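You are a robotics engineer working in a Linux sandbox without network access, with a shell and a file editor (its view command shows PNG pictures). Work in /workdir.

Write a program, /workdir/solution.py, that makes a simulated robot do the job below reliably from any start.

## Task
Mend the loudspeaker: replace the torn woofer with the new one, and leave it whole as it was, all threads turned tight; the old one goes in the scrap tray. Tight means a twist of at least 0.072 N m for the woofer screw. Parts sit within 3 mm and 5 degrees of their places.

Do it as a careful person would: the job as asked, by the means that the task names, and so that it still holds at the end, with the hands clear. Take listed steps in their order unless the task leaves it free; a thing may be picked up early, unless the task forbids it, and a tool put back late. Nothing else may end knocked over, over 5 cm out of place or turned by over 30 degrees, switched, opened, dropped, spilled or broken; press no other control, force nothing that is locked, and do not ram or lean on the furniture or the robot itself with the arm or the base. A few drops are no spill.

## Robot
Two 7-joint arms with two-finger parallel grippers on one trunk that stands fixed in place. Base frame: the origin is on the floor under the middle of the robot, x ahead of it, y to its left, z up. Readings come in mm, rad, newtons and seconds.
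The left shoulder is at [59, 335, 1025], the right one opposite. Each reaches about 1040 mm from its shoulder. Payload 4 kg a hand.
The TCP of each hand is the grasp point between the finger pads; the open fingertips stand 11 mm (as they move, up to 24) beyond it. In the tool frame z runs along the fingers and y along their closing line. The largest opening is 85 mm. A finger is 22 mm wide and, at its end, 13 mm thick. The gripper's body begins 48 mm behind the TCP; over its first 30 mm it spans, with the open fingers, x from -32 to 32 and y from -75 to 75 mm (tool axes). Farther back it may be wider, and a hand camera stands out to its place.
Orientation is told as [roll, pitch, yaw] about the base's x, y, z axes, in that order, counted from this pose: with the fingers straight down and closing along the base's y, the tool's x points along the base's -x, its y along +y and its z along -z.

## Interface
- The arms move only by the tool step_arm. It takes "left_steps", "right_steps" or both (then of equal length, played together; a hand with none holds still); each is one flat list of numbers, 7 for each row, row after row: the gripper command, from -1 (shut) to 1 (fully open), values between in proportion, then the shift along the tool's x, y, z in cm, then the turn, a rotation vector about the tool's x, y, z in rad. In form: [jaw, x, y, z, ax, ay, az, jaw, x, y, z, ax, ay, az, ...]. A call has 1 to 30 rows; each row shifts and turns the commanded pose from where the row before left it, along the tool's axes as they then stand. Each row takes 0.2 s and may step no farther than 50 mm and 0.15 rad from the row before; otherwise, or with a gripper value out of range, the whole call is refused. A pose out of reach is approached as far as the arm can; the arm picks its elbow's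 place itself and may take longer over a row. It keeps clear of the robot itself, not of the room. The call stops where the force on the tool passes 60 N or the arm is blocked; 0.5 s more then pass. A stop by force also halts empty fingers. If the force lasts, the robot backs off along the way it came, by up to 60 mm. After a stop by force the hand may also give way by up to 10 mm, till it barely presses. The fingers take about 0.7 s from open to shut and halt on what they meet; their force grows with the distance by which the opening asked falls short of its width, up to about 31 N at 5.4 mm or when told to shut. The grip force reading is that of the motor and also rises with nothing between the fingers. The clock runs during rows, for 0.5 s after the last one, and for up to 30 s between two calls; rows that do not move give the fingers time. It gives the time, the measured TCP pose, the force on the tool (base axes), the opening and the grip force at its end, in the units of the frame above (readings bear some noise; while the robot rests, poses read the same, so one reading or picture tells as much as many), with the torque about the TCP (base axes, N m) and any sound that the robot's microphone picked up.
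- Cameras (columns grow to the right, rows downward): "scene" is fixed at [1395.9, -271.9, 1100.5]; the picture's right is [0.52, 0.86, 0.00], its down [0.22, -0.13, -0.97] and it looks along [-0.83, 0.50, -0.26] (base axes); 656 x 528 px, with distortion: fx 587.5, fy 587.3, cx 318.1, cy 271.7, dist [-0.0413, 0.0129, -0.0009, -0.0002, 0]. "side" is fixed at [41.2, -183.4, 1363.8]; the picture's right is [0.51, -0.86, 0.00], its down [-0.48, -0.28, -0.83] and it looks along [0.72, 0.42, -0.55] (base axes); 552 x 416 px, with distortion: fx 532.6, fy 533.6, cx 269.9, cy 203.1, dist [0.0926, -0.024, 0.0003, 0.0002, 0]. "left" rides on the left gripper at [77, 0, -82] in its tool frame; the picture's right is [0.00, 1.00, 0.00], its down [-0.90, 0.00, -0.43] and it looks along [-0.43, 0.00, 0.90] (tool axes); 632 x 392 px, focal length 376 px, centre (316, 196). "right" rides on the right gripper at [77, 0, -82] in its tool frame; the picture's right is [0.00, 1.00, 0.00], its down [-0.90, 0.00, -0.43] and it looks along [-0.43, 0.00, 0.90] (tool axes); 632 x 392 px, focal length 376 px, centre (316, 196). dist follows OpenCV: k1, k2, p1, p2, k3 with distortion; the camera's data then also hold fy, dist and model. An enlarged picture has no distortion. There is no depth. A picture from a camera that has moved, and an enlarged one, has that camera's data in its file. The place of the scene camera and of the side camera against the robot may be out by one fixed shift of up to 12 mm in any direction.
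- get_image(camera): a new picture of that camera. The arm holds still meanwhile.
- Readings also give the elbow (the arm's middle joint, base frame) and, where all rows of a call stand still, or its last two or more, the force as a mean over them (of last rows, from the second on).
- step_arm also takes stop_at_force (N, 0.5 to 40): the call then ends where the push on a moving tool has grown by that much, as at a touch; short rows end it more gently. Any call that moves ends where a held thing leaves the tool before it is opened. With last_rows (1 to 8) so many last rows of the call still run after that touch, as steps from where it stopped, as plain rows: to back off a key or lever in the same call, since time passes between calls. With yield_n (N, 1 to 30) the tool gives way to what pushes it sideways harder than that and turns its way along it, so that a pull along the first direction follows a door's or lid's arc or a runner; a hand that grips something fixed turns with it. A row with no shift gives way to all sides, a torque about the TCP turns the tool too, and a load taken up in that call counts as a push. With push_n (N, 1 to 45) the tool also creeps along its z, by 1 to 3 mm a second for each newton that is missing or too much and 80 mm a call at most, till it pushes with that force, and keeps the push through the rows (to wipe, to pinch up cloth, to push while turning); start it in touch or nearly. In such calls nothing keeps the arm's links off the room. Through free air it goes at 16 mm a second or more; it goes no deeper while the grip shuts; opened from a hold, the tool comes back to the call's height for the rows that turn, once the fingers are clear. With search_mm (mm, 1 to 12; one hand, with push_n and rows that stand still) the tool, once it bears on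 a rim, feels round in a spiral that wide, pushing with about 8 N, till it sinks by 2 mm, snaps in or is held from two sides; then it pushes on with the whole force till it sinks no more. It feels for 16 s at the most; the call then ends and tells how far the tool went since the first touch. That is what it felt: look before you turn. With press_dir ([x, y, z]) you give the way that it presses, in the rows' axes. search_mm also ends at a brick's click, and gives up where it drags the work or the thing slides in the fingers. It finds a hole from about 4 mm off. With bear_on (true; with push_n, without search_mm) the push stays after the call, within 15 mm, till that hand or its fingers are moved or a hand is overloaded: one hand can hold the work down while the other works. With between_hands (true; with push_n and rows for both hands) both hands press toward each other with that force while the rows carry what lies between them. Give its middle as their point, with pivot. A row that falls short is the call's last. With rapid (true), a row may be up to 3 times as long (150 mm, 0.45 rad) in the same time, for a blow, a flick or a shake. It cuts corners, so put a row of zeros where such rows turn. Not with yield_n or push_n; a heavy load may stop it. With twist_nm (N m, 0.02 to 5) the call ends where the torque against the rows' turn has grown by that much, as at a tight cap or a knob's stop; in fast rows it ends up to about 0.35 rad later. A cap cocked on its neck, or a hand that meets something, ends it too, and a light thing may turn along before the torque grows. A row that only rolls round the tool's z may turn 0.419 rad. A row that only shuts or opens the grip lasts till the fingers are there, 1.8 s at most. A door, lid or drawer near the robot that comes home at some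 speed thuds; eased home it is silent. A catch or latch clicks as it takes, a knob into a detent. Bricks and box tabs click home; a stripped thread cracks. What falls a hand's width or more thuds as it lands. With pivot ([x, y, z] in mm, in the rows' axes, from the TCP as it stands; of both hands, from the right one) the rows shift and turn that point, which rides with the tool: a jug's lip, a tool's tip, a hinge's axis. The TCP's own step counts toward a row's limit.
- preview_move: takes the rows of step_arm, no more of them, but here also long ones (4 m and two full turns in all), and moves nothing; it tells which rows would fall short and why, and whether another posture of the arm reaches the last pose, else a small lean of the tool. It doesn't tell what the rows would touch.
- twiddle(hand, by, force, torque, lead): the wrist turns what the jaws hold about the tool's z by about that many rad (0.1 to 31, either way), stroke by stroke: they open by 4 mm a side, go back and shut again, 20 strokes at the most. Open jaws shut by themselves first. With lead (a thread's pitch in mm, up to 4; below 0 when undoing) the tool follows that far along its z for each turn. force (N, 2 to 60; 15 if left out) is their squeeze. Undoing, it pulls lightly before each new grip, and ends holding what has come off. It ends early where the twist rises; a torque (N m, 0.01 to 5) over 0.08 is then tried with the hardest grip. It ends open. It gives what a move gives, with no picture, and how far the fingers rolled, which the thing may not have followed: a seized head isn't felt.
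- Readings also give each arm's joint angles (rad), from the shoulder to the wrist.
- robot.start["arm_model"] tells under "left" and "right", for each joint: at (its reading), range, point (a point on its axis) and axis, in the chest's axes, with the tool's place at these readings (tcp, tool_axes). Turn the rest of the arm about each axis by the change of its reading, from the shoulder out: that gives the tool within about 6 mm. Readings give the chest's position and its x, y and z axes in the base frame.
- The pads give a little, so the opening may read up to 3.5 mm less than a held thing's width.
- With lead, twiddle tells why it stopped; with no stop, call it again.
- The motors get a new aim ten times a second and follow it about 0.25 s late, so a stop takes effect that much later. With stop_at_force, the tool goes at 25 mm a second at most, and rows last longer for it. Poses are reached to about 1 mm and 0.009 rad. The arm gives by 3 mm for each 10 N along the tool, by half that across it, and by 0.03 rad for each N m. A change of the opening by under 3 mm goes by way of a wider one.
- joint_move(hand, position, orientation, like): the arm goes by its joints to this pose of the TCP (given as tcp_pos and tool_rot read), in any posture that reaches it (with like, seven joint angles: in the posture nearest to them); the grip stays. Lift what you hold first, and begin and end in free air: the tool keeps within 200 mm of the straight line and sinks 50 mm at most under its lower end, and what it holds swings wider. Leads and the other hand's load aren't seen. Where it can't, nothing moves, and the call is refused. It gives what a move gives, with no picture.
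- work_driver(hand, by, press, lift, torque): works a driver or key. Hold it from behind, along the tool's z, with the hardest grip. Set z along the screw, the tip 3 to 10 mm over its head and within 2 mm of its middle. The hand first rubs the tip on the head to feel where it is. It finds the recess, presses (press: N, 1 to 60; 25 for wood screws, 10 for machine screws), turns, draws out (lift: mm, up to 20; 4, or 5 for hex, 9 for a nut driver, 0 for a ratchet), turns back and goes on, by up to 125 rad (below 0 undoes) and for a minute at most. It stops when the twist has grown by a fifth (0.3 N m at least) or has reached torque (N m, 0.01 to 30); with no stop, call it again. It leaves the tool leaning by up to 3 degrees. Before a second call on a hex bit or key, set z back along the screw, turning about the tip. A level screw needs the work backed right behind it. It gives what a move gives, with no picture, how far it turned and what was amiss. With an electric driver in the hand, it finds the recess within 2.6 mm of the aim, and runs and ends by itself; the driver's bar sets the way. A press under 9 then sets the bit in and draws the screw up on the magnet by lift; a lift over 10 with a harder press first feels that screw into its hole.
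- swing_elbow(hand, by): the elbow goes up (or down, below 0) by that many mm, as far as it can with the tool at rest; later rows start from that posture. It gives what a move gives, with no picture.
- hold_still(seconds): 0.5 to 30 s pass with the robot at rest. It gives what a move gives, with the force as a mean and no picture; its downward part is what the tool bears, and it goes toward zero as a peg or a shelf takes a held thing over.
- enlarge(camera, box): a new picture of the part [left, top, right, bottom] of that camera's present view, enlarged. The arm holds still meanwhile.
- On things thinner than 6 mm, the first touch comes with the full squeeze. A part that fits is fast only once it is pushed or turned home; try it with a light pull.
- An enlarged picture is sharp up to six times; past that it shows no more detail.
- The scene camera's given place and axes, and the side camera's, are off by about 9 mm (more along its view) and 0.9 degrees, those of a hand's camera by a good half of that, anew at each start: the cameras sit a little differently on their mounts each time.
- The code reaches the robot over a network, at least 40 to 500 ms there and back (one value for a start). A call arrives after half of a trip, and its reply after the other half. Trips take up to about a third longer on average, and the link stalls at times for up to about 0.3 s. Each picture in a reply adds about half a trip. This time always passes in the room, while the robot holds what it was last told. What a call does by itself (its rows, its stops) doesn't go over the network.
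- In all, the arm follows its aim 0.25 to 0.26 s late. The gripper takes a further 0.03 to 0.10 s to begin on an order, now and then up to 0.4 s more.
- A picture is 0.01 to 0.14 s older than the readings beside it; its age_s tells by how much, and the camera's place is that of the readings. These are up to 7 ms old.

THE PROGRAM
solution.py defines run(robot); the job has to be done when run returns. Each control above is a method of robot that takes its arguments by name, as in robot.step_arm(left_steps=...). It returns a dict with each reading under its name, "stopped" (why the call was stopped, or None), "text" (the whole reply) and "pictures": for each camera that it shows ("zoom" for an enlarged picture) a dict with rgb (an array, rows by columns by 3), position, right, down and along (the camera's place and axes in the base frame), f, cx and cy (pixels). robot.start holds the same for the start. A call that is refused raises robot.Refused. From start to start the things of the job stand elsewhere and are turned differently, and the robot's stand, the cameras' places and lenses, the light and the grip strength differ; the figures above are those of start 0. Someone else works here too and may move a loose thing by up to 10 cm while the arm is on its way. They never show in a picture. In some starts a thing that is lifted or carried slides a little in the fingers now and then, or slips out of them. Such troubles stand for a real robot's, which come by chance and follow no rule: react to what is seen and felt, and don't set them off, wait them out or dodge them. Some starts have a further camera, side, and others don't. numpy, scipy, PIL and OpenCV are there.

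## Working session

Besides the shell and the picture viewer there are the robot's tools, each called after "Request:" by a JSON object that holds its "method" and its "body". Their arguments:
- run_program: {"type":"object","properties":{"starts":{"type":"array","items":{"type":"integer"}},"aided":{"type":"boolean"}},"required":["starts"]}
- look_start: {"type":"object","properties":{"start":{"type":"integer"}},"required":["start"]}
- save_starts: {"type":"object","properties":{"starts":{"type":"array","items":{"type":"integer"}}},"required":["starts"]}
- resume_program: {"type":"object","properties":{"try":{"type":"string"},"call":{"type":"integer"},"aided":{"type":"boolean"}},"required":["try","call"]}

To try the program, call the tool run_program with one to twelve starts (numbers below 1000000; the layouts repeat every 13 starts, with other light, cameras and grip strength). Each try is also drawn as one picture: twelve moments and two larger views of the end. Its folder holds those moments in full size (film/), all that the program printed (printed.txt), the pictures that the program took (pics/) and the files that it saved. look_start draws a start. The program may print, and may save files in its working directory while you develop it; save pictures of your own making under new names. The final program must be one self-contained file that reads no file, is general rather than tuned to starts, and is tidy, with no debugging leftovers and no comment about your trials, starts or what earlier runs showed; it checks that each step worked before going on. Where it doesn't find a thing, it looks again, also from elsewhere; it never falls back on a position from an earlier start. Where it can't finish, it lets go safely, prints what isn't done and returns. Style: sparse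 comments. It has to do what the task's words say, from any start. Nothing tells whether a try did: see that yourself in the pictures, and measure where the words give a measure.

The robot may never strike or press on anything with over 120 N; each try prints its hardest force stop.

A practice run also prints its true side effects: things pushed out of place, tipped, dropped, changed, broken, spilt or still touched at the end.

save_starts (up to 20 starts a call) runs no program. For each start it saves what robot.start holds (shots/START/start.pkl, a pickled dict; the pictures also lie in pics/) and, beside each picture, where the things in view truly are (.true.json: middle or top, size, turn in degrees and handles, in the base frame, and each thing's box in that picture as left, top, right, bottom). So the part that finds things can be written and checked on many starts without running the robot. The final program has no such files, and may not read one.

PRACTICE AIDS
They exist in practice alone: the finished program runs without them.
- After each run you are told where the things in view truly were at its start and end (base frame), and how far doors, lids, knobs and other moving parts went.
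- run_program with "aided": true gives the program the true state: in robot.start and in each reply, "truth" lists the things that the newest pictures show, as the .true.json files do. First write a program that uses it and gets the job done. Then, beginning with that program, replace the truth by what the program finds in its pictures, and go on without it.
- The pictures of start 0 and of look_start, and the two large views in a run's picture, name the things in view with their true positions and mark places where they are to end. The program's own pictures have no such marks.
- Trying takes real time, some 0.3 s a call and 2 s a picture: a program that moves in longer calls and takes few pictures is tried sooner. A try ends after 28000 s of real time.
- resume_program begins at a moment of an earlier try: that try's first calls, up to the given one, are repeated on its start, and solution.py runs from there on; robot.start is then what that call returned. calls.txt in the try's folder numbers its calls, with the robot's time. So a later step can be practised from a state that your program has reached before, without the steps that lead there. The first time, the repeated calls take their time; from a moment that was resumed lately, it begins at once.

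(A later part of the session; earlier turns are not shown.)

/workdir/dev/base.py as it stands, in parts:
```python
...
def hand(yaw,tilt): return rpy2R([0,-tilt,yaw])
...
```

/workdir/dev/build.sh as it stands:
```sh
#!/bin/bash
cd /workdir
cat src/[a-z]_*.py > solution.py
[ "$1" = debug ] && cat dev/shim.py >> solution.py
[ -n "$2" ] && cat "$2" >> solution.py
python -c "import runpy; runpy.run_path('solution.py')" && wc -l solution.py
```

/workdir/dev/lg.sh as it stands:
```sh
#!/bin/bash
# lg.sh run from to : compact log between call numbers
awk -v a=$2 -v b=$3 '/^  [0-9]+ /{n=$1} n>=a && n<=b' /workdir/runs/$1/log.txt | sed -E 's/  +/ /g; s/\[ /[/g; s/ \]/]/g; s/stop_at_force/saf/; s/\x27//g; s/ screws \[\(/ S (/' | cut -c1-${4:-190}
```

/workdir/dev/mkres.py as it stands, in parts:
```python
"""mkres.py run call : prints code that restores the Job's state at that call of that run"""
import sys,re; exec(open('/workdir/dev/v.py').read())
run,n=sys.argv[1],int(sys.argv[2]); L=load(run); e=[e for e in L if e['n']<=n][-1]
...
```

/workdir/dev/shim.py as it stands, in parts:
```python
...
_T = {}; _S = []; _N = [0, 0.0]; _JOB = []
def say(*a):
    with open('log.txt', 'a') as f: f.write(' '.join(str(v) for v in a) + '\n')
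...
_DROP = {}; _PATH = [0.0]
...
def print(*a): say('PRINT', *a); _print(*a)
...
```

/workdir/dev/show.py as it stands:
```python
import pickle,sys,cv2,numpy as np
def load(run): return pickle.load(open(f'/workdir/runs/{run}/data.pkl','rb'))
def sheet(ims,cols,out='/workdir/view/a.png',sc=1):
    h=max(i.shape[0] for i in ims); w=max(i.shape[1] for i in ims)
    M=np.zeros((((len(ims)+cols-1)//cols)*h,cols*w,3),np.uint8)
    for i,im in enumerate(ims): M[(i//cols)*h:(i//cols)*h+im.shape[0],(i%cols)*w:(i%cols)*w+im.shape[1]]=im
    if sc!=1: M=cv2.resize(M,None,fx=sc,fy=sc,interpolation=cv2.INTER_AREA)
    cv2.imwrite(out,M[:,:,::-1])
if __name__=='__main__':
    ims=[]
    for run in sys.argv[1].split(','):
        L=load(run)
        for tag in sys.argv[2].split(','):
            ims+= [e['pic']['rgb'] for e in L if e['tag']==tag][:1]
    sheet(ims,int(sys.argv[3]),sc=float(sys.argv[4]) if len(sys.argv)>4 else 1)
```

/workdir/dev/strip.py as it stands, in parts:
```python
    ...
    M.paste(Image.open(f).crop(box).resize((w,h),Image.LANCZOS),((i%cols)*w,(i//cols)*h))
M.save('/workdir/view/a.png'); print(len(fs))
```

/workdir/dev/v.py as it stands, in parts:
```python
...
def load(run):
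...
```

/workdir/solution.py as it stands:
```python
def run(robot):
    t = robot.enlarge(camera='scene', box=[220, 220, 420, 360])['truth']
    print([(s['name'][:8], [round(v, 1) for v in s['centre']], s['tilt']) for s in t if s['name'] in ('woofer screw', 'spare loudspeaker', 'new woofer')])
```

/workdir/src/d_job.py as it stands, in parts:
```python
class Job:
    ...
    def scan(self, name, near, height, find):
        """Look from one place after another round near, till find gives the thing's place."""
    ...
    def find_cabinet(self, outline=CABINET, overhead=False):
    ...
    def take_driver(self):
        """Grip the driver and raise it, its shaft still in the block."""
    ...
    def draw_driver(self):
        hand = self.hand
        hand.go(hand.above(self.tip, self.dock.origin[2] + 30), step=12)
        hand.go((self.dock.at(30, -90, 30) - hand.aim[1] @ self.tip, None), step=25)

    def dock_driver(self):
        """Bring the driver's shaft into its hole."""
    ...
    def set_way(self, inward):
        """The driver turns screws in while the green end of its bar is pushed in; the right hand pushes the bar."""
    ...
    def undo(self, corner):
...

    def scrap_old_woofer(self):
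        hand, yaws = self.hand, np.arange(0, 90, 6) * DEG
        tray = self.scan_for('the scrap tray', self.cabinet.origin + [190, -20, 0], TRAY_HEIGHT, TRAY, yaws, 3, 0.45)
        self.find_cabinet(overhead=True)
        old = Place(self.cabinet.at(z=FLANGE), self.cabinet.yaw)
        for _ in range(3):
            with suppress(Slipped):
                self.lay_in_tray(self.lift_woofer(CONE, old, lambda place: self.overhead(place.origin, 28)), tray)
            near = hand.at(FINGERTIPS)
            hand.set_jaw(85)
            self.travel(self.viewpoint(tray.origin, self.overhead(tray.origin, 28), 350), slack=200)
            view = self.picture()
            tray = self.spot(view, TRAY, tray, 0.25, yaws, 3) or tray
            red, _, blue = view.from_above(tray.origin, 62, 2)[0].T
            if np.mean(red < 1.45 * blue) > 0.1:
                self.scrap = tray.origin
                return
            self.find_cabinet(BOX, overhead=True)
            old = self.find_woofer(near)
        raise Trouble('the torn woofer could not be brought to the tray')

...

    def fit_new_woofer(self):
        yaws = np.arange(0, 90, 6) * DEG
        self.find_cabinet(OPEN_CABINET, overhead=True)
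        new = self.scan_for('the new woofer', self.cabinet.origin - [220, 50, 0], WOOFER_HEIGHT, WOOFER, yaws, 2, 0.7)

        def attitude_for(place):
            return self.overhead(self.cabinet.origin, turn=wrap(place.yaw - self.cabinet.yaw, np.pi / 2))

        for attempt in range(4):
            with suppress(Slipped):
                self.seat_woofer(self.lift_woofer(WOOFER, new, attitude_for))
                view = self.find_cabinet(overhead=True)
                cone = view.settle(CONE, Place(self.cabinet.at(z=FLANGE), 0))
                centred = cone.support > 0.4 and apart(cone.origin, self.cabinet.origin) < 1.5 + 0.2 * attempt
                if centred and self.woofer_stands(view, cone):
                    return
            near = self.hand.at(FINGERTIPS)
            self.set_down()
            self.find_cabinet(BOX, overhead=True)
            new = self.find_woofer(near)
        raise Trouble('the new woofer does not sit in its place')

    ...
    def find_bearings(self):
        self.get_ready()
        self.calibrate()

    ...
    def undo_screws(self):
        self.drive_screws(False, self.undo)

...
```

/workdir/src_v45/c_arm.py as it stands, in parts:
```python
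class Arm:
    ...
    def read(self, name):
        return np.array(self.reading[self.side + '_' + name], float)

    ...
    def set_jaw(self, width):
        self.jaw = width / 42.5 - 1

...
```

```bash
cd /workdir && cat > /tmp/p4.py <<'E'
import pickle,glob,os,numpy as np,collections
cnt=collections.Counter(); tot=collections.Counter()
for d in sorted(glob.glob('/workdir/runs/0[2-4]*_start*')):
    if not os.path.exists(d+'/data.pkl'): continue
    last=[]; ev=[]
    with open(d+'/data.pkl','rb') as f:
        while True:
            try: e=pickle.load(f)
            except EOFError: break
            if isinstance(e,list): break
            if not e.get('truth'): 
                if e['n']>30: break
                continue
            for t in e['truth']:
                if t['name']!='woofer screw' or abs(t['centre'][2]-878)>1: continue
                c=np.array(t['centre']); o=next((o for o in last if np.linalg.norm(o['c']-c)<4),None)
                if o is None: last.append(dict(c=c,yaw=t['yaw'],n=e['n'],tag=e['tag'],first=e['n'])); continue
                dy=(t['yaw']-o['yaw']+180)%360-180
                if abs(dy)>2.5 and o['n']>o['first']+1 and 'screw_lean' not in e['tag']+o['tag']: ev.append((o['n'],e['n'],o['tag'][:13],e['tag'][:13],int(dy)))
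                o.update(c=c,yaw=t['yaw'],n=e['n'],tag=e['tag'])
    if last: print(os.path.basename(d),len(last),ev)
E
python /tmp/p4.py | cut -c1-330 | awk '!/\[\]$/{print} /\[\]$/{n++} END{print n, "quiet runs"}'
```

```text
72 quiet runs
```

```bash
cd /workdir && for d in runs/0[1-4]*_start*; do [ -f $d/log.txt ] || continue; grep -q '#DROP' $d/log.txt && continue; grep -E "left the tool" $d/log.txt | sed -E 's/  +/ /g; s/\[ /[/g' | awk -v r=${d#runs/} -v e="$(grep -hE '^PRINT' $d/log.txt | tail -1 | cut -c7-60)" '{th=/thud/?"thud":""; print r,$1,$3,$6,$7,$8,th,"|",e}'; done; echo; for d in runs/0[2-4]*_start*; do [ -f $d/log.txt ] || continue; grep -q '#DROP' $d/log.txt || continue; echo "${d#runs/} $(grep -A1 '#DROP' $d/log.txt | grep -v DROP | grep -v '^--' | sed -E 's/  +/ /g; s/\[ /[/g' | awk '{printf "%s %s %s %s; ", $3,$6,$7,$8}' | sed 's/fit_new_woofer/N/g; s/scrap_old_woofer/O/g; s/_woofer//g') $(grep -hE '^PRINT' $d/log.txt | tail -1 | cut -c7-50)"; done | cut -c1-200
```

```text
025_start29 200 fit_new_woofer/carry [487.8 6.9 877.1]  | not done: the hand lost what it held
026_start47 315 set_way [340.9 0.5 1087.6] thud | not done: the hand lost what it held
026_start54 264 insert_screw/pick_screw {'stop_at_force': 6} [665.5  | not done: the hand lost what it held
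026_start58 309 take_driver [343.9 18.2 1087.9] thud | not done: the hand lost what it held
030_start0 201 tighten {'twist_nm': 0.11} [707.4  | not done: the hand lost what it held
030_start68 186 tighten {'twist_nm': 0.11} [720.2  | not done: the hand lost what it held
030_start71 168 tighten {'twist_nm': 0.11} [676.9  | not done: the hand lost what it held
030_start75 240 tighten {'twist_nm': 0.11} [684.4  | not done: the hand lost what it held
034_start103 115 park_screw/carry_screw/find_cabinet [624.3 216.9 1029.9] thud | stopped: the screw slipped out of the hand. Not done: 
037_start119 202 fit_new_woofer/carry [470.9 21.6 979.7]  | stopped: the woofer slipped out of the hand. Not done:
037_start123 215 fit_new_woofer/lift_woofer [435.1 22.2 876.  | stopped: the woofer slipped out of the hand. Not done:
043_start208 193 fit_new_woofer/seat_woofer/carry [600.4 134. 977.9] thud | stopped the loudspeaker is nowhere to be seen
044_start213 204 fit_new_woofer/lift_woofer [318.2 -66. 876.5]  | done: the new woofer is in, its screws are tight and t
045_start125 185 scrap_old_woofer/lay_in_tray/carry [667.6 42.4 981.2]  | done: the new woofer is in, its screws are tight and t
049_start140 210 fit_new_woofer/lift_woofer [371. -27. 875.9]  | stopped: a screw could not be picked up. Not done: put
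049_start143 193 fit_new_woofer/seat_woofer/carry [577.6 128.6 978.1] thud | stopped: the electric driver is nowhere to be seen. No
049_start143 355 dock_driver [480.2 152.8 1105.5] thud | stopped: the electric driver is nowhere to be seen. No

038_start0 O/carry [709. 144.3 978.2]; N/carry [570.6 126.1 978.5]; woofer 784.0] [5. -23.;  
038_start1 O [807.4 36.6 889.8]; N/carry [432.8 -0.3 977.8]; woofer 781.0] [-6. 1.;  
038_start10 O [809.1 -13.1 886.9]; N/carry [395.1 -24.8 976.5]; screwdriver 841.0] [2. 2.;  
038_start12 O [807.5 132. 908.9]; N/carry [637.6 187.7 978.5]; undo/seat_bit/find_cabinet [609.6 62.9 1110.9];  
038_start17 stand 746.0] [2. 6.; N/carry [620.2 3.2 977.6]; undo/seat_bit/find_cabinet [560.8 -66.2 1111.2];  
038_start2 O/carry [809.1 35.6 976.6]; N/carry [469.6 17.8 977.7]; undo/seat_bit [588.5 57.9 1083.6];  
038_start20 O/carry [687.5 78.2 974.5]; N/carry [436.2 56.9 978.3]; woofer 914.0] [-73. -3.;  
038_start22 O [806.4 133.1 932.5]; screwdriver 841.0] [0. 2.; screwdriver 841.0] [1. -2.;  
038_start3 O/carry [786.6 94.1 976.6]; loudspeaker 806.0] [3. 0.; woofer 781.0] [-6. -1.;  
038_start5 O/lift [559.6 -58.4 954.6]; N/carry [372.5 -105.9 977.6]; undo/seat_bit/find_cabinet [478.9 -157.4 1114.;  
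038_start6 O/carry [697.7 38.9 974.1]; N/carry [510.9 29.4 978.; draw_driver [374.5 219.5 1036.1];  
039_start0 O/lay_in_tray/carry [683.1 143.8 974.; N/seat/carry [417.6 145.2 980.4];  stopped the woofer is nowhere to be seen fit
039_start1 N/seat/carry [430.6 -1.1 916.1];  done
039_start10 N/seat/carry [370.7 -26. 916.8];  done
039_start11 N/seat/carry [375.7 -31.2 934.2];  done
039_start12 N/seat/carry [450.4 120.5 977.4];  stopped the woofer is nowhere to be seen fit
039_start17 N/seat/carry [454.8 -23.6 979.;  stopped the woofer is nowhere to be seen fit
039_start2 N/seat/carry [364.6 -13.6 916.6];  done
039_start20 O/lift [615.2 76.1 955.2]; N/seat/carry [391.1 54.1 979.8];  done
039_start21 N/seat/carry [426.8 10.1 979.1];  done
039_start3 O/lay_in_tray/carry [696.6 105. 976.8]; screwdriver 841.0] [1. 2.;  done
039_start5 O/lift [558.9 -59.4 953.9]; N/seat/carry [366.7 -65.1 979.7];  done
039_start6 O/lift [630.1 44.7 953.8]; N/lift [404.5 -34. 876.4];  done
```

```bash
cd /workdir && dev/lg.sh 026_start47 311 315 230 | grep -v "^#"; dev/lg.sh 026_start58 305 309 230 | grep -v "^#"; dev/lg.sh 026_start54 263 264 230| grep -v "^#"; dev/lg.sh 034_start103 113 115 230| grep -v "^#"; ls -d runs/*_start* | wc -l; for d in runs/0[1-4]*_start*; do [ -f $d/log.txt ] && grep -q "tighten" $d/log.txt && echo $d; done | wc -l
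```

```text
 311 501 take_driver l 9 [372.2 205. 1047.3] F [0.2 0. -3.1] Tz -0.01 w 42.0 
 312 get_image take_driver
 313 507 take_driver l 23 [340.1 0.2 1087.8] F [-0.4 0.2 -2.4] Tz 0.04 w 42.0 
 314 get_image set_way/green_shows
 315 511 set_way l 16 [340.9 0.5 1087.6] F [0.1 0.2 0.3] Tz -0.03 w 0.1 !! [heard: thud, stopped in row 16 (left hand): the held thing left the tool; the commanded pose is now the measured one]
PRINT not done: the hand lost what it held
 305 586 take_driver l 2 [379.3 213.5 952.6] F [-0.3 0.6 -0.7] Tz 0.03 w 70.2 
 306 588 take_driver l 5 [379.7 212.7 952.9] F [0.5 -0.1 2.3] Tz -0.02 w 42.0 
 307 592 take_driver l 9 [379. 213.4 1045.8] F [-0.7 0.3 -3.4] Tz -0.02 w 42.0 
 308 get_image take_driver
 309 596 take_driver l 16 [343.9 18.2 1087.9] F [-0.5 -0.3 0.8] Tz 0.0 w 0.0 !! [heard: thud, thud, thud, thud, stopped in row 16 (left hand): the held thing left the tool; the commanded pose is now the measured one]
PRINT not done: the hand lost what it held
 263 398 insert_screw/pick_screw l 13 [667.5 -18.8 903.1] F [5.3 -4.5 0.7] Tz -0.01 w 8.4 
 264 400 insert_screw/pick_screw l 5 {saf: 6} [665.5 -15.2 910.9] F [0.5 -0.4 0.1] Tz 0.0 w 0.2 !! [stopped in row 5 (left hand): the held thing left the tool; the commanded pose is now the measured one]
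PRINT not done: the hand lost what it held
 113 enlarge park_screw/carry_screw/see_head
 114 get_image park_screw/carry_screw
 115 221 park_screw/carry_screw/find_cabinet l 12 [624.3 216.9 1029.9] F [-0.1 -0.2 -1.3] Tz 0.0 w 0.0 j 1.25 2.31 !! [heard: thud, thud, stopped in row 12 (left hand): the held thing left the tool; the commanded pose is now the m
PRINT stopped: the screw slipped out of the hand. Not done: take out screws, scrap old woofer, fit new woofer, put in screws, tighten screws
195
101
```

```bash
cd /workdir && cat dev/x6.py | head -30; cat > dev/x11.py <<'E'


# practice only: let the driver fall somewhere on its way, then look
def _run(robot):
    j = Job(robot); j.find_bearings()
    k = int(abs(hash(tuple(np.round(robot.start['left_joint angles'], 3)))) % 1000)
    _DROP['driver'] = [130 + 1.25 * k]; say('#PLAN', _DROP)
    try: j.undo_screws.__func__(j) if False else (j.find_cabinet(), j.take_driver(), j.set_way(False), j.draw_driver(), [j.undo(c) for c in CORNERS], j.dock_driver())
    except Slipped as e: say('#LOST', j.hand.at(j.tip))
    j.hand.set_jaw(85); n = [0]
    def find(view, middle):
        t = _T.get('electric cross screwdriver'); s = _T.get('electric cross screwdriver shaft'); b = [v for k, v in _T.items() if k.startswith('way bar')]
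        say('#TRUE', t and (t['n'], t['centre'], t['yaw'], t['tilt'], t['size']), s and (s['n'], s['centre'], s.get('pivot')), b and (b[0]['n'], b[0]['centre']))
        n[0] += 1; return n[0] > 1
    j.scan('x', (450, 100), 21, find)
E
dev/build.sh debug dev/x11.py
```

```text
def _r(robot):
    j = Job(robot); rng = np.random.default_rng(int(abs(robot.start['left_tcp_pos'][0] * 1000 + robot.start['right_tcp_pos'][1] * 10)))
    steps = [j.find_bearings, j.undo_screws, j.take_out_screws, j.scrap_old_woofer, j.fit_new_woofer, j.put_in_screws, j.tighten_screws]
    try:
        for step in steps:
            _DROP['woofer'] = []
            if step == j.scrap_old_woofer and rng.random() < 0.5: _DROP['woofer'] = [rng.uniform(10, 110)]
            if step == j.fit_new_woofer: _DROP['woofer'] = [rng.uniform(30, 190)]
            say('#PLAN', step.__name__, _DROP)
            step()
        print('done')
    except (Trouble, robot.Refused) as e:
        print('stopped', e, step.__name__)
    j.let_go()
_run = _r
1273 solution.py
```

Request:
{"method": "run_program", "body": {"starts": [300,301,302,303,304,305,306,307,308,309,310,311], "aided": true}}

```text
start 300: the program ran to its end; ended at 85 s after 49 calls; force stops 0; side effects: none; picture: runs/051_start300/film.png
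truly, at the start (base frame, mm): spare loudspeaker middle [634.0, 93.0, 806.0], turned 2.0 degrees; new woofer middle [437.0, -4.0, 773.0], turned 90.0 degrees; woofer screw middle [597.0, 13.0, 867.0], turned 2.0 degrees; woofer screw middle [595.0, 91.0, 867.0], turned 2.0 degrees; woofer screw middle [675.0, 15.0, 867.0], turned 2.0 degrees; woofer screw middle [673.0, 93.0, 867.0], turned 2.0 degrees; torn woofer middle [635.0, 53.0, 853.0], turned 2.0 degrees; scrap tray top [835.0, 25.0, 744.0], turned 0.0 degrees; electric cross screwdriver middle [362.0, 232.0, 899.0], turned 5.0 degrees; cross screwdriver middle [445.0, 238.0, 841.0], turned 5.0 degrees; way bar (green end pushed in: it drives in; red: o middle [361.0, 237.0, 848.0], slid to -5.0 (shut -5.0, open 5.0); electric cross screwdriver shaft middle [362.0, 231.0, 795.0], turned to -0.0 degrees (shut 0.0, open 360.0); tool block middle [404.0, 235.0, 775.0], turned 5.0 degrees
truly, at the end (base frame, mm): spare loudspeaker middle [633.0, 93.0, 806.0], turned 1.0 degrees; new woofer middle [437.0, -4.0, 773.0], turned 90.0 degrees; woofer screw middle [596.0, 14.0, 867.0], turned 1.0 degrees; woofer screw middle [595.0, 91.0, 867.0], turned 0.0 degrees; woofer screw middle [674.0, 15.0, 867.0], turned 1.0 degrees; woofer screw middle [672.0, 93.0, 867.0], turned 1.0 degrees; torn woofer middle [634.0, 53.0, 853.0], turned 1.0 degrees; scrap tray top [835.0, 25.0, 744.0], turned 0.0 degrees; cross screwdriver middle [444.0, 238.0, 841.0], turned 5.0 degrees; tool block middle [403.0, 235.0, 775.0], turned 5.0 degrees; electric cross screwdriver middle [517.0, 192.0, 761.0], turned 44.0 degrees
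truly, parts that move: way bar (green end pushed in: it drives in; red: o slides from -5 (shut) to 5 (open) mm: -5 at the start, -5 to -5 on the way, -5 at the end; electric cross screwdriver shaft turns from 0 (shut) to 360 (open) degrees: -0 at the start, -0.5 to 189.9 on the way, 189.9 at the end

start 301: the program ran to its end; ended at 149 s after 84 calls; force stops 0; side effects: none; picture: runs/051_start301/film.png
truly, at the start (base frame, mm): spare loudspeaker middle [627.0, 62.0, 806.0], turned 3.0 degrees; new woofer middle [450.0, 13.0, 773.0], turned 150.0 degrees; woofer screw middle [593.0, -19.0, 867.0], turned 3.0 degrees; woofer screw middle [589.0, 59.0, 867.0], turned 3.0 degrees; woofer screw middle [671.0, -15.0, 867.0], turned 3.0 degrees; woofer screw middle [666.0, 63.0, 867.0], turned 3.0 degrees; torn woofer middle [630.0, 22.0, 853.0], turned 3.0 degrees; scrap tray top [835.0, 25.0, 744.0], turned 0.0 degrees; electric cross screwdriver middle [353.0, 166.0, 899.0], turned 34.0 degrees; cross screwdriver middle [423.0, 211.0, 841.0], turned 34.0 degrees; way bar (green end pushed in: it drives in; red: o middle [350.0, 169.0, 848.0], slid to -5.0 (shut -5.0, open 5.0); electric cross screwdriver shaft middle [353.0, 165.0, 795.0], turned to -0.0 degrees (shut 0.0, open 360.0); tool block middle [388.0, 188.0, 775.0], turned 34.0 degrees
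truly, at the end (base frame, mm): spare loudspeaker middle [627.0, 62.0, 806.0], turned 3.0 degrees; new woofer middle [451.0, 13.0, 773.0], turned 143.0 degrees; woofer screw middle [593.0, -20.0, 872.0], turned -41.0 degrees; woofer screw middle [589.0, 58.0, 872.0], turned 163.0 degrees; woofer screw middle [671.0, -15.0, 872.0], turned 171.0 degrees; woofer screw middle [666.0, 63.0, 872.0], turned 32.0 degrees; torn woofer middle [630.0, 22.0, 853.0], turned 3.0 degrees; scrap tray top [835.0, 25.0, 744.0], turned 0.0 degrees; electric cross screwdriver shaft middle [439.0, 2.0, 878.0], turned to 15896.9 degrees (shut 0.0, open 360.0); way bar (green end pushed in: it drives in; red: o middle [460.0, -29.0, 840.0], slid to -5.0 (shut -5.0, open 5.0); electric cross screwdriver middle [487.0, -51.0, 803.0], turned -37.0 degrees; cross screwdriver middle [422.0, 211.0, 841.0], turned 34.0 degrees; tool block middle [388.0, 188.0, 775.0], turned 34.0 degrees
truly, parts that move: way bar (green end pushed in: it drives in; red: o slides from -5 (shut) to 5 (open) mm: -5 at the start, -5 to -5 on the way, -5 at the end; electric cross screwdriver shaft turns from 0 (shut) to 360 (open) degrees: -0 at the start, -0.4 to 15896.9 on the way, 15896.9 at the end

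start 302: the program ran to its end; ended at 161 s after 74 calls; force stops 0; side effects: none; picture: runs/051_start302/film.png
truly, at the start (base frame, mm): spare loudspeaker middle [682.0, 142.0, 806.0], turned 0.0 degrees; new woofer middle [503.0, 65.0, 773.0], turned -152.0 degrees; woofer screw middle [643.0, 63.0, 867.0], turned 0.0 degrees; woofer screw middle [643.0, 141.0, 867.0], turned 0.0 degrees; woofer screw middle [721.0, 63.0, 867.0], turned 0.0 degrees; woofer screw middle [721.0, 141.0, 867.0], turned 0.0 degrees; torn woofer middle [682.0, 102.0, 853.0], turned 0.0 degrees; scrap tray top [885.0, 75.0, 744.0], turned 0.0 degrees; electric cross screwdriver middle [439.0, 231.0, 899.0], turned 22.0 degrees; cross screwdriver middle [517.0, 261.0, 841.0], turned 22.0 degrees; way bar (green end pushed in: it drives in; red: o middle [437.0, 236.0, 848.0], slid to -5.0 (shut -5.0, open 5.0); electric cross screwdriver shaft middle [439.0, 231.0, 795.0], turned to -0.0 degrees (shut 0.0, open 360.0); tool block middle [479.0, 246.0, 775.0], turned 22.0 degrees
truly, at the end (base frame, mm): spare loudspeaker middle [682.0, 142.0, 806.0], turned 0.0 degrees; new woofer middle [483.0, 92.0, 782.0], turned -166.0 degrees; woofer screw middle [643.0, 63.0, 867.0], turned 0.0 degrees; woofer screw middle [643.0, 142.0, 872.0], turned 12.0 degrees; woofer screw middle [721.0, 63.0, 872.0], turned -98.0 degrees; woofer screw middle [722.0, 141.0, 872.0], turned -167.0 degrees; torn woofer middle [682.0, 102.0, 853.0], turned 0.0 degrees; scrap tray top [885.0, 75.0, 744.0], turned 0.0 degrees; electric cross screwdriver middle [450.0, 147.0, 761.0], turned -75.0 degrees; cross screwdriver middle [518.0, 263.0, 841.0], turned 22.0 degrees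; way bar (green end pushed in: it drives in; red: o middle [501.0, 155.0, 761.0], slid to -4.9 (shut -5.0, open 5.0); electric cross screwdriver shaft middle [551.0, 174.0, 761.0], turned to 14490.1 degrees (shut 0.0, open 360.0); tool block middle [479.0, 246.0, 775.0], turned 22.0 degrees
truly, parts that move: way bar (green end pushed in: it drives in; red: o slides from -5 (shut) to 5 (open) mm: -5 at the start, -5 to -4.9 on the way, -4.9 at the end; electric cross screwdriver shaft turns from 0 (shut) to 360 (open) degrees: -0 at the start, -0 to 14490.1 on the way, 14490.1 at the end

start 303: the program ran to its end; ended at 136 s after 72 calls; force stops 0; side effects: none; picture: runs/051_start303/film.png
truly, at the start (base frame, mm): spare loudspeaker middle [633.0, 41.0, 806.0], turned -10.0 degrees; new woofer middle [409.0, -37.0, 773.0], turned -136.0 degrees; woofer screw middle [581.0, -30.0, 867.0], turned -10.0 degrees; woofer screw middle [594.0, 47.0, 867.0], turned -10.0 degrees; woofer screw middle [658.0, -43.0, 867.0], turned -10.0 degrees; woofer screw middle [671.0, 34.0, 867.0], turned -10.0 degrees; torn woofer middle [626.0, 2.0, 853.0], turned -10.0 degrees; scrap tray top [835.0, -25.0, 744.0], turned 0.0 degrees; electric cross screwdriver middle [380.0, 166.0, 899.0], turned -2.0 degrees; cross screwdriver middle [463.0, 161.0, 841.0], turned -2.0 degrees; way bar (green end pushed in: it drives in; red: o middle [380.0, 170.0, 848.0], slid to -5.0 (shut -5.0, open 5.0); electric cross screwdriver shaft middle [380.0, 165.0, 795.0], turned to -0.0 degrees (shut 0.0, open 360.0); tool block middle [422.0, 163.0, 775.0], turned -2.0 degrees
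truly, at the end (base frame, mm): spare loudspeaker middle [633.0, 41.0, 806.0], turned -10.0 degrees; new woofer middle [409.0, -37.0, 773.0], turned -136.0 degrees; woofer screw middle [581.0, -31.0, 867.0], turned -10.0 degrees; woofer screw middle [594.0, 47.0, 872.0], turned -42.0 degrees; woofer screw middle [658.0, -43.0, 872.0], turned -51.0 degrees; woofer screw middle [671.0, 34.0, 871.0], turned 61.0 degrees; torn woofer middle [626.0, 2.0, 853.0], turned -10.0 degrees; scrap tray top [840.0, -38.0, 744.0], turned 2.0 degrees; cross screwdriver middle [464.0, 161.0, 841.0], turned -3.0 degrees; tool block middle [423.0, 164.0, 775.0], turned -3.0 degrees
truly, parts that move: way bar (green end pushed in: it drives in; red: o slides from -5 (shut) to 5 (open) mm: -5 at the start, -5 to -5 on the way, -5 at the end; electric cross screwdriver shaft turns from 0 (shut) to 360 (open) degrees: -0 at the start, -0 to 12356.5 on the way, 12356.5 at the end

start 304: the program ran to its end; ended at 90 s after 44 calls; force stops 0; side effects: none; picture: runs/051_start304/film.png
truly, at the start (base frame, mm): spare loudspeaker middle [567.0, -24.0, 806.0], turned -2.0 degrees; new woofer middle [325.0, -67.0, 773.0], turned -56.0 degrees; woofer screw middle [526.0, -102.0, 867.0], turned -2.0 degrees; woofer screw middle [528.0, -24.0, 867.0], turned -2.0 degrees; woofer screw middle [604.0, -105.0, 867.0], turned -2.0 degrees; woofer screw middle [606.0, -27.0, 867.0], turned -2.0 degrees; torn woofer middle [566.0, -64.0, 853.0], turned -2.0 degrees; scrap tray top [785.0, -75.0, 744.0], turned 0.0 degrees; electric cross screwdriver middle [302.0, 128.0, 899.0], turned -22.0 degrees; cross screwdriver middle [379.0, 96.0, 841.0], turned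 -22.0 degrees; way bar (green end pushed in: it drives in; red: o middle [304.0, 133.0, 848.0], slid to -5.0 (shut -5.0, open 5.0); electric cross screwdriver shaft middle [302.0, 128.0, 795.0], turned to -0.0 degrees (shut 0.0, open 360.0); tool block middle [341.0, 112.0, 775.0], turned -22.0 degrees; leaflet middle [692.0, 236.0, 873.0], turned -7.0 degrees
truly, at the end (base frame, mm): spare loudspeaker middle [568.0, -25.0, 806.0], turned -2.0 degrees; new woofer middle [325.0, -67.0, 773.0], turned -56.0 degrees; woofer screw middle [526.0, -102.0, 867.0], turned -2.0 degrees; woofer screw middle [529.0, -24.0, 867.0], turned -2.0 degrees; woofer screw middle [604.0, -105.0, 867.0], turned -2.0 degrees; woofer screw middle [607.0, -27.0, 867.0], turned -2.0 degrees; torn woofer middle [566.0, -65.0, 853.0], turned -2.0 degrees; scrap tray top [785.0, -75.0, 744.0], turned 0.0 degrees; cross screwdriver middle [378.0, 100.0, 841.0], turned -22.0 degrees; electric cross screwdriver shaft middle [437.0, -18.0, 761.0], turned to -0.0 degrees (shut 0.0, open 360.0); way bar (green end pushed in: it drives in; red: o middle [450.0, 34.0, 766.0], slid to -5.0 (shut -5.0, open 5.0); tool block middle [339.0, 114.0, 775.0], turned -22.0 degrees; electric cross screwdriver middle [464.0, 83.0, 761.0], turned 165.0 degrees
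truly, parts that move: way bar (green end pushed in: it drives in; red: o slides from -5 (shut) to 5 (open) mm: -5 at the start, -5 to -5 on the way, -5 at the end; electric cross screwdriver shaft turns from 0 (shut) to 360 (open) degrees: -0 at the start, -0 to -0 on the way, -0 at the end

start 305: the program ran to its end; ended at 159 s after 77 calls; force stops 0; side effects: speaker tools power on the floor; picture: runs/051_start305/film.png
truly, at the start (base frame, mm): spare loudspeaker middle [639.0, 80.0, 806.0], turned 0.0 degrees; new woofer middle [441.0, 21.0, 773.0], turned -177.0 degrees; woofer screw middle [600.0, 1.0, 867.0], turned 0.0 degrees; woofer screw middle [600.0, 79.0, 867.0], turned 0.0 degrees; woofer screw middle [678.0, 1.0, 867.0], turned 0.0 degrees; woofer screw middle [678.0, 79.0, 867.0], turned 0.0 degrees; torn woofer middle [639.0, 40.0, 853.0], turned 0.0 degrees; scrap tray top [835.0, 25.0, 744.0], turned 0.0 degrees; electric cross screwdriver middle [379.0, 214.0, 899.0], turned -16.0 degrees; cross screwdriver middle [459.0, 191.0, 841.0], turned -16.0 degrees; way bar (green end pushed in: it drives in; red: o middle [380.0, 219.0, 848.0], slid to -5.0 (shut -5.0, open 5.0); electric cross screwdriver shaft middle [378.0, 214.0, 795.0], turned to -0.0 degrees (shut 0.0, open 360.0); tool block middle [419.0, 202.0, 775.0], turned -16.0 degrees
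truly, at the end (base frame, mm): spare loudspeaker middle [639.0, 80.0, 806.0], turned 0.0 degrees; new woofer middle [442.0, 20.0, 773.0], turned -176.0 degrees; woofer screw middle [600.0, 0.0, 872.0], turned -44.0 degrees; woofer screw middle [600.0, 79.0, 872.0], turned 63.0 degrees; woofer screw middle [678.0, 1.0, 872.0], turned 36.0 degrees; woofer screw middle [678.0, 79.0, 872.0], turned 16.0 degrees; torn woofer middle [639.0, 40.0, 853.0], turned 0.0 degrees; scrap tray top [835.0, 25.0, 744.0], turned 0.0 degrees; cross screwdriver middle [459.0, 191.0, 841.0], turned -16.0 degrees; tool block middle [419.0, 202.0, 775.0], turned -16.0 degrees
truly, parts that move: way bar (green end pushed in: it drives in; red: o slides from -5 (shut) to 5 (open) mm: -5 at the start, -5 to -5 on the way, -5 at the end; electric cross screwdriver shaft turns from 0 (shut) to 360 (open) degrees: -0 at the start, -0.7 to 17043.7 on the way, 17043.7 at the end

start 306: the program ran to its end; ended at 84 s after 46 calls; force stops 0; side effects: none; picture: runs/051_start306/film.png
truly, at the start (base frame, mm): spare loudspeaker middle [628.0, 111.0, 806.0], turned -5.0 degrees; new woofer middle [397.0, 51.0, 773.0], turned -85.0 degrees; woofer screw middle [583.0, 35.0, 867.0], turned -5.0 degrees; woofer screw middle [589.0, 113.0, 867.0], turned -5.0 degrees; woofer screw middle [660.0, 29.0, 867.0], turned -5.0 degrees; woofer screw middle [667.0, 107.0, 867.0], turned -5.0 degrees; torn woofer middle [625.0, 71.0, 853.0], turned -5.0 degrees; scrap tray top [835.0, 75.0, 744.0], turned 0.0 degrees; electric cross screwdriver middle [362.0, 248.0, 899.0], turned -14.0 degrees; cross screwdriver middle [443.0, 227.0, 841.0], turned -14.0 degrees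; way bar (green end pushed in: it drives in; red: o middle [363.0, 252.0, 848.0], slid to -5.0 (shut -5.0, open 5.0); electric cross screwdriver shaft middle [362.0, 247.0, 795.0], turned to -0.0 degrees (shut 0.0, open 360.0); tool block middle [403.0, 237.0, 775.0], turned -14.0 degrees; leaflet middle [762.0, 408.0, 873.0], turned -7.0 degrees
truly, at the end (base frame, mm): spare loudspeaker middle [628.0, 111.0, 806.0], turned -5.0 degrees; new woofer middle [399.0, 58.0, 773.0], turned -84.0 degrees; woofer screw middle [583.0, 35.0, 867.0], turned -5.0 degrees; woofer screw middle [589.0, 113.0, 867.0], turned -5.0 degrees; woofer screw middle [660.0, 29.0, 867.0], turned -5.0 degrees; woofer screw middle [667.0, 107.0, 867.0], turned -5.0 degrees; torn woofer middle [625.0, 71.0, 853.0], turned -5.0 degrees; scrap tray top [835.0, 75.0, 744.0], turned 0.0 degrees; electric cross screwdriver shaft middle [372.0, 142.0, 831.0], turned to 0.1 degrees (shut 0.0, open 360.0); way bar (green end pushed in: it drives in; red: o middle [375.0, 195.0, 831.0], slid to -5.0 (shut -5.0, open 5.0); cross screwdriver middle [443.0, 225.0, 841.0], turned -14.0 degrees; electric cross screwdriver middle [368.0, 246.0, 831.0], turned -130.0 degrees; tool block middle [403.0, 237.0, 775.0], turned -14.0 degrees
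truly, parts that move: way bar (green end pushed in: it drives in; red: o slides from -5 (shut) to 5 (open) mm: -5 at the start, -5 to -5 on the way, -5 at the end; electric cross screwdriver shaft turns from 0 (shut) to 360 (open) degrees: -0 at the start, -0 to 0.2 on the way, 0.1 at the end

start 307: the program ran to its end; ended at 161 s after 82 calls; force stops 0; side effects: none; picture: runs/051_start307/film.png
truly, at the start (base frame, mm): spare loudspeaker middle [634.0, 77.0, 806.0], turned -10.0 degrees; new woofer middle [408.0, 4.0, 773.0], turned 174.0 degrees; woofer screw middle [583.0, 5.0, 867.0], turned -10.0 degrees; woofer screw middle [596.0, 82.0, 867.0], turned -10.0 degrees; woofer screw middle [660.0, -8.0, 867.0], turned -10.0 degrees; woofer screw middle [673.0, 69.0, 867.0], turned -10.0 degrees; torn woofer middle [628.0, 37.0, 853.0], turned -10.0 degrees; scrap tray top [835.0, 25.0, 744.0], turned 0.0 degrees; electric cross screwdriver middle [376.0, 206.0, 899.0], turned 26.0 degrees; cross screwdriver middle [451.0, 242.0, 841.0], turned 26.0 degrees; way bar (green end pushed in: it drives in; red: o middle [374.0, 210.0, 848.0], slid to -5.0 (shut -5.0, open 5.0); electric cross screwdriver shaft middle [376.0, 205.0, 795.0], turned to -0.0 degrees (shut 0.0, open 360.0); tool block middle [414.0, 224.0, 775.0], turned 26.0 degrees; leaflet middle [759.0, 353.0, 873.0], turned -8.0 degrees
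truly, at the end (base frame, mm): spare loudspeaker middle [634.0, 77.0, 806.0], turned -10.0 degrees; new woofer middle [408.0, 4.0, 773.0], turned 174.0 degrees; woofer screw middle [582.0, 6.0, 872.0], turned -104.0 degrees; woofer screw middle [596.0, 82.0, 872.0], turned 135.0 degrees; woofer screw middle [660.0, -8.0, 872.0], turned -68.0 degrees; woofer screw middle [672.0, 69.0, 872.0], turned 57.0 degrees; torn woofer middle [628.0, 37.0, 853.0], turned -10.0 degrees; scrap tray top [835.0, 25.0, 744.0], turned 0.0 degrees; cross screwdriver middle [447.0, 249.0, 841.0], turned 28.0 degrees; electric cross screwdriver shaft middle [486.0, 145.0, 776.0], turned to 16714.9 degrees (shut 0.0, open 360.0); tool block middle [411.0, 227.0, 775.0], turned 29.0 degrees; way bar (green end pushed in: it drives in; red: o middle [510.0, 192.0, 766.0], slid to -4.7 (shut -5.0, open 5.0)
truly, parts that move: way bar (green end pushed in: it drives in; red: o slides from -5 (shut) to 5 (open) mm: -5 at the start, -5 to -4.7 on the way, -4.7 at the end; electric cross screwdriver shaft turns from 0 (shut) to 360 (open) degrees: -0 at the start, -0.1 to 16714.9 on the way, 16714.9 at the end

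start 308: the program ran to its end; ended at 120 s after 69 calls; force stops 0; side effects: none; picture: runs/051_start308/film.png
truly, at the start (base frame, mm): spare loudspeaker middle [640.0, 227.0, 806.0], turned -5.0 degrees; new woofer middle [401.0, 87.0, 773.0], turned 69.0 degrees; woofer screw middle [594.0, 151.0, 867.0], turned -5.0 degrees; woofer screw middle [601.0, 229.0, 867.0], turned -5.0 degrees; woofer screw middle [672.0, 144.0, 867.0], turned -5.0 degrees; woofer screw middle [679.0, 222.0, 867.0], turned -5.0 degrees; torn woofer middle [637.0, 187.0, 853.0], turned -5.0 degrees; scrap tray top [835.0, 125.0, 744.0], turned 0.0 degrees; electric cross screwdriver middle [346.0, 206.0, 899.0], turned -1.0 degrees; cross screwdriver middle [429.0, 204.0, 841.0], turned -1.0 degrees; electric cross screwdriver shaft middle [345.0, 205.0, 795.0], turned to -0.0 degrees (shut 0.0, open 360.0); tool block middle [388.0, 204.0, 775.0], turned -1.0 degrees; leaflet middle [672.0, 508.0, 873.0], turned 11.0 degrees
truly, at the end (base frame, mm): spare loudspeaker middle [640.0, 227.0, 806.0], turned -5.0 degrees; new woofer middle [401.0, 87.0, 773.0], turned 69.0 degrees; woofer screw middle [594.0, 151.0, 867.0], turned -5.0 degrees; woofer screw middle [602.0, 229.0, 872.0], turned 0.0 degrees; woofer screw middle [672.0, 144.0, 872.0], turned 74.0 degrees; woofer screw middle [679.0, 222.0, 872.0], turned 141.0 degrees; torn woofer middle [637.0, 187.0, 853.0], turned -5.0 degrees; scrap tray top [835.0, 125.0, 744.0], turned 0.0 degrees; cross screwdriver middle [429.0, 204.0, 841.0], turned -1.0 degrees; tool block middle [387.0, 204.0, 775.0], turned -1.0 degrees; electric cross screwdriver middle [611.0, 265.0, 893.0], turned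 -140.0 degrees
truly, parts that move: electric cross screwdriver shaft turns from 0 (shut) to 360 (open) degrees: -0 at the start, -0 to 12162.1 on the way, 12162.1 at the end; way bar (green end pushed in: it drives in; red: o slides from -5 (shut) to 5 (open) mm: -5 at the start, -5 to -5 on the way, -5 at the end

start 309: the program crashed; ended at 164 s after 78 calls; force stops 0; side effects: speaker tools power is still touched; picture: runs/051_start309/film.png
truly, at the start (base frame, mm): spare loudspeaker middle [634.0, 25.0, 806.0], turned 10.0 degrees; new woofer middle [376.0, -28.0, 773.0], turned -70.0 degrees; woofer screw middle [610.0, -60.0, 867.0], turned 10.0 degrees; woofer screw middle [596.0, 17.0, 867.0], turned 10.0 degrees; woofer screw middle [687.0, -46.0, 867.0], turned 10.0 degrees; woofer screw middle [673.0, 31.0, 867.0], turned 10.0 degrees; torn woofer middle [641.0, -15.0, 853.0], turned 10.0 degrees; scrap tray top [835.0, -25.0, 744.0], turned 0.0 degrees; electric cross screwdriver middle [379.0, 178.0, 899.0], turned -16.0 degrees; cross screwdriver middle [459.0, 154.0, 841.0], turned -16.0 degrees; way bar (green end pushed in: it drives in; red: o middle [380.0, 183.0, 848.0], slid to -5.0 (shut -5.0, open 5.0); electric cross screwdriver shaft middle [379.0, 178.0, 795.0], turned to -0.0 degrees (shut 0.0, open 360.0); tool block middle [419.0, 166.0, 775.0], turned -16.0 degrees; leaflet middle [760.0, 357.0, 873.0], turned -4.0 degrees; screw stand middle [811.0, 141.0, 746.0], turned 19.0 degrees
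truly, at the end (base frame, mm): spare loudspeaker middle [634.0, 25.0, 806.0], turned 10.0 degrees; new woofer middle [376.0, -28.0, 773.0], turned -70.0 degrees; woofer screw middle [610.0, -60.0, 872.0], turned 168.0 degrees; woofer screw middle [596.0, 17.0, 872.0], turned 173.0 degrees; woofer screw middle [686.0, -46.0, 872.0], turned -135.0 degrees; woofer screw middle [673.0, 31.0, 872.0], turned 130.0 degrees; torn woofer middle [642.0, -15.0, 853.0], turned 10.0 degrees; scrap tray top [835.0, -25.0, 744.0], turned 0.0 degrees; electric cross screwdriver middle [575.0, -51.0, 997.0], turned -174.0 degrees; way bar (green end pushed in: it drives in; red: o middle [572.0, -53.0, 946.0], slid to -5.0 (shut -5.0, open 5.0); electric cross screwdriver shaft middle [567.0, -46.0, 893.0], turned to 21409.3 degrees (shut 0.0, open 360.0); cross screwdriver middle [459.0, 155.0, 841.0], turned -16.0 degrees; tool block middle [419.0, 166.0, 775.0], turned -16.0 degrees; scrap tray middle [835.0, -25.0, 755.0], turned 0.0 degrees; screw stand middle [811.0, 141.0, 746.0], turned 19.0 degrees
truly, parts that move: way bar (green end pushed in: it drives in; red: o slides from -5 (shut) to 5 (open) mm: -5 at the start, -5 to -5 on the way, -5 at the end; electric cross screwdriver shaft turns from 0 (shut) to 360 (open) degrees: -0 at the start, -0.2 to 21409.3 on the way, 21409.3 at the end
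Traceback (most recent call last):
  File "solution.py", line 1257, in run
    try: _run(Spy(robot))
         ~~~~^^^^^^^^^^^^
  File "solution.py", line 1266, in _run
    try: j.undo_screws.__func__(j) if False else (j.find_cabinet(), j.take_driver(), j.set_way(False), j.draw_driver(), [j.undo(c) for c in CORNERS], j.dock_driver())
                                                                                                                                                      ~~~~~~~~~~~~~^^
  File "solution.py", line 695, in dock_driver
    self.measure_driver(self.picture())
    ~~~~~~~~~~~~~~~~~~~^^^^^^^^^^^^^^^^
  File "solution.py", line 1216, in outer
    r = inner(s, *a, **k)
  File "solution.py", line 644, in measure_driver
    raise Trouble('the driver is not in the hand as it should be')
<run_path>.Trouble: the driver is not in the hand as it should be

start 310: the program ran to its end; ended at 124 s after 71 calls; force stops 0; side effects: speaker tools power on the floor; picture: runs/051_start310/film.png
truly, at the start (base frame, mm): spare loudspeaker middle [646.0, 46.0, 806.0], turned 6.0 degrees; new woofer middle [379.0, -31.0, 773.0], turned 40.0 degrees; woofer screw middle [615.0, -36.0, 867.0], turned 6.0 degrees; woofer screw middle [607.0, 41.0, 867.0], turned 6.0 degrees; woofer screw middle [693.0, -28.0, 867.0], turned 6.0 degrees; woofer screw middle [685.0, 49.0, 867.0], turned 6.0 degrees; torn woofer middle [650.0, 6.0, 853.0], turned 6.0 degrees; scrap tray top [835.0, 25.0, 744.0], turned 0.0 degrees; electric cross screwdriver middle [350.0, 110.0, 899.0], turned 25.0 degrees; cross screwdriver middle [426.0, 144.0, 841.0], turned 25.0 degrees; way bar (green end pushed in: it drives in; red: o middle [348.0, 114.0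, 848.0], slid to -5.0 (shut -5.0, open 5.0); electric cross screwdriver shaft middle [351.0, 109.0, 795.0], turned to -0.0 degrees (shut 0.0, open 360.0); tool block middle [389.0, 127.0, 775.0], turned 25.0 degrees; leaflet middle [728.0, 390.0, 873.0], turned -17.0 degrees
truly, at the end (base frame, mm): spare loudspeaker middle [646.0, 46.0, 806.0], turned 6.0 degrees; new woofer middle [379.0, -31.0, 773.0], turned 40.0 degrees; woofer screw middle [615.0, -37.0, 867.0], turned 6.0 degrees; woofer screw middle [607.0, 41.0, 872.0], turned 106.0 degrees; woofer screw middle [693.0, -28.0, 872.0], turned -112.0 degrees; woofer screw middle [685.0, 49.0, 872.0], turned 112.0 degrees; torn woofer middle [650.0, 6.0, 853.0], turned 6.0 degrees; scrap tray top [835.0, 25.0, 744.0], turned 0.0 degrees; cross screwdriver middle [427.0, 145.0, 841.0], turned 25.0 degrees; tool block middle [389.0, 127.0, 775.0], turned 25.0 degrees
truly, parts that move: way bar (green end pushed in: it drives in; red: o slides from -5 (shut) to 5 (open) mm: -5 at the start, -5 to -5 on the way, -5 at the end; electric cross screwdriver shaft turns from 0 (shut) to 360 (open) degrees: -0 at the start, -0 to 11990.5 on the way, 11990.5 at the end

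start 311: the program ran to its end; ended at 132 s after 74 calls; force stops 0; side effects: none; picture: runs/051_start311/film.png
truly, at the start (base frame, mm): spare loudspeaker middle [646.0, 226.0, 806.0], turned -5.0 degrees; new woofer middle [409.0, 104.0, 773.0], turned -173.0 degrees; woofer screw middle [600.0, 150.0, 867.0], turned -5.0 degrees; woofer screw middle [607.0, 228.0, 867.0], turned -5.0 degrees; woofer screw middle [677.0, 143.0, 867.0], turned -5.0 degrees; woofer screw middle [684.0, 221.0, 867.0], turned -5.0 degrees; torn woofer middle [642.0, 186.0, 853.0], turned -5.0 degrees; scrap tray top [835.0, 125.0, 744.0], turned 0.0 degrees; electric cross screwdriver middle [353.0, 263.0, 899.0], turned 15.0 degrees; cross screwdriver middle [434.0, 284.0, 841.0], turned 15.0 degrees; way bar (green end pushed in: it drives in; red: o middle [352.0, 268.0, 848.0], slid to -5.0 (shut -5.0, open 5.0); electric cross screwdriver shaft middle [353.0, 262.0, 795.0], turned to -0.0 degrees (shut 0.0, open 360.0); tool block middle [394.0, 273.0, 775.0], turned 15.0 degrees; leaflet middle [770.0, 472.0, 873.0], turned -3.0 degrees
truly, at the end (base frame, mm): spare loudspeaker middle [646.0, 226.0, 806.0], turned -5.0 degrees; new woofer middle [407.0, 96.0, 773.0], turned 174.0 degrees; woofer screw middle [600.0, 151.0, 872.0], turned 77.0 degrees; woofer screw middle [607.0, 228.0, 872.0], turned 33.0 degrees; woofer screw middle [678.0, 144.0, 872.0], turned 129.0 degrees; woofer screw middle [685.0, 221.0, 872.0], turned 18.0 degrees; torn woofer middle [643.0, 186.0, 853.0], turned -5.0 degrees; scrap tray top [835.0, 125.0, 744.0], turned 0.0 degrees; cross screwdriver middle [436.0, 298.0, 841.0], turned 58.0 degrees
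truly, parts that move: way bar (green end pushed in: it drives in; red: o slides from -5 (shut) to 5 (open) mm: -5 at the start, -5 to 5 on the way, 5 at the end; electric cross screwdriver shaft turns from 0 (shut) to 360 (open) degrees: -0 at the start, -0.2 to 16206.8 on the way, 16206.8 at the end
```

```bash
cd /workdir && dev/build.sh && for d in runs/051_start*; do echo "${d#runs/} $(grep -E '#LOST' $d/log.txt | sed -E 's/  +/ /g') $(grep -E '#TRUE' $d/log.txt | tail -1 | cut -c1-230)"; done; cat > /tmp/p1.py <<'E'
exec(open('/workdir/dev/v.py').read())
ims=[]
for s in range(300,312):
    L=load('051_start%d'%s); e=[e for e in L if e['tag']=='scan']
    im=(e[0] if e else L[-1])['pic']['rgb'].copy(); cv2.putText(im,str(s),(5,25),0,0.8,(255,255,0),2); ims.append(im)
cv2.imwrite('/workdir/view/a.png',np.vstack([np.hstack(ims[i:i+3]) for i in range(0,len(ims),3)])[...,::-1])
E
python /tmp/p1.py
```

```text
1153 solution.py
051_start300 #LOST [594.92 91.72 877.99] #TRUE (49, [517.0, 192.0, 761.0], 44.0, 90, [42.0, 42.0, 134.0]) (47, [560.0, 287.0, 761.0], [581.0, 331.0, 761.0]) (47, [534.0, 240.0, 761.0])
051_start301 #LOST [446.46 85.03 850.34] #TRUE (84, [487.0, -51.0, 803.0], -37.0, 137, [42.0, 42.0, 134.0]) (84, [439.0, 2.0, 878.0], [416.0, 27.0, 914.0]) (84, [460.0, -29.0, 840.0])
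051_start302 #LOST [644.3 63.14 889.99] #TRUE (74, [450.0, 147.0, 761.0], -75.0, 90, [42.0, 42.0, 134.0]) (74, [551.0, 174.0, 761.0], [598.0, 186.0, 761.0]) (74, [501.0, 155.0, 761.0])
051_start303 #LOST [611.84 -8.6 904.77] #TRUE (68, [777.0, 116.0, 774.0], 98.0, 90, [42.0, 42.0, 134.0]) (68, [753.0, 15.0, 774.0], [741.0, -32.0, 774.0]) (68, [770.0, 66.0, 774.0])
051_start304 #LOST [449.52 -50.82 911.67] #TRUE (44, [464.0, 83.0, 761.0], 165.0, 90, [42.0, 42.0, 134.0]) (44, [437.0, -18.0, 761.0], [424.0, -65.0, 761.0]) (44, [450.0, 34.0, 766.0])
051_start305 #LOST [540.85 -19.67 909.52] #TRUE (72, [599.0, 1.0, 1051.0], 177.0, 0, [42.0, 42.0, 134.0]) (72, [600.0, 1.0, 947.0], [600.0, 1.0, 898.0]) (72, [599.0, -4.0, 1001.0])
051_start306 #LOST [427.87 97.51 909.59] #TRUE (46, [368.0, 246.0, 831.0], -130.0, 90, [42.0, 42.0, 134.0]) (46, [372.0, 142.0, 831.0], [374.0, 93.0, 831.0]) (46, [375.0, 195.0, 831.0])
051_start307 #LOST [417.5 158.56 848.55] #TRUE (80, [532.0, 238.0, 767.0], -26.0, 95, [42.0, 42.0, 134.0]) (82, [486.0, 145.0, 776.0], [465.0, 101.0, 780.0]) (82, [510.0, 192.0, 766.0])
051_start308 #LOST [593.41 152.06 905.82] #TRUE (69, [611.0, 265.0, 893.0], -140.0, 92, [42.0, 42.0, 134.0]) (67, [713.0, 246.0, 898.0], [761.0, 237.0, 900.0]) (67, [662.0, 261.0, 896.0])
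051_start309  
051_start310 #LOST [636.43 -8.07 905.05] #TRUE (66, [684.0, 49.0, 1050.0], -176.0, 0, [42.0, 42.0, 134.0]) (66, [684.0, 49.0, 946.0], [684.0, 49.0, 897.0]) (66, [684.0, 44.0, 999.0])
051_start311 #LOST [599.89 150.59 891.09] #TRUE (72, [542.0, 211.0, 761.0], 167.0, 90, [42.0, 42.0, 134.0]) (72, [566.0, 312.0, 761.0], [577.0, 360.0, 761.0]) (72, [554.0, 260.0, 766.0])
```

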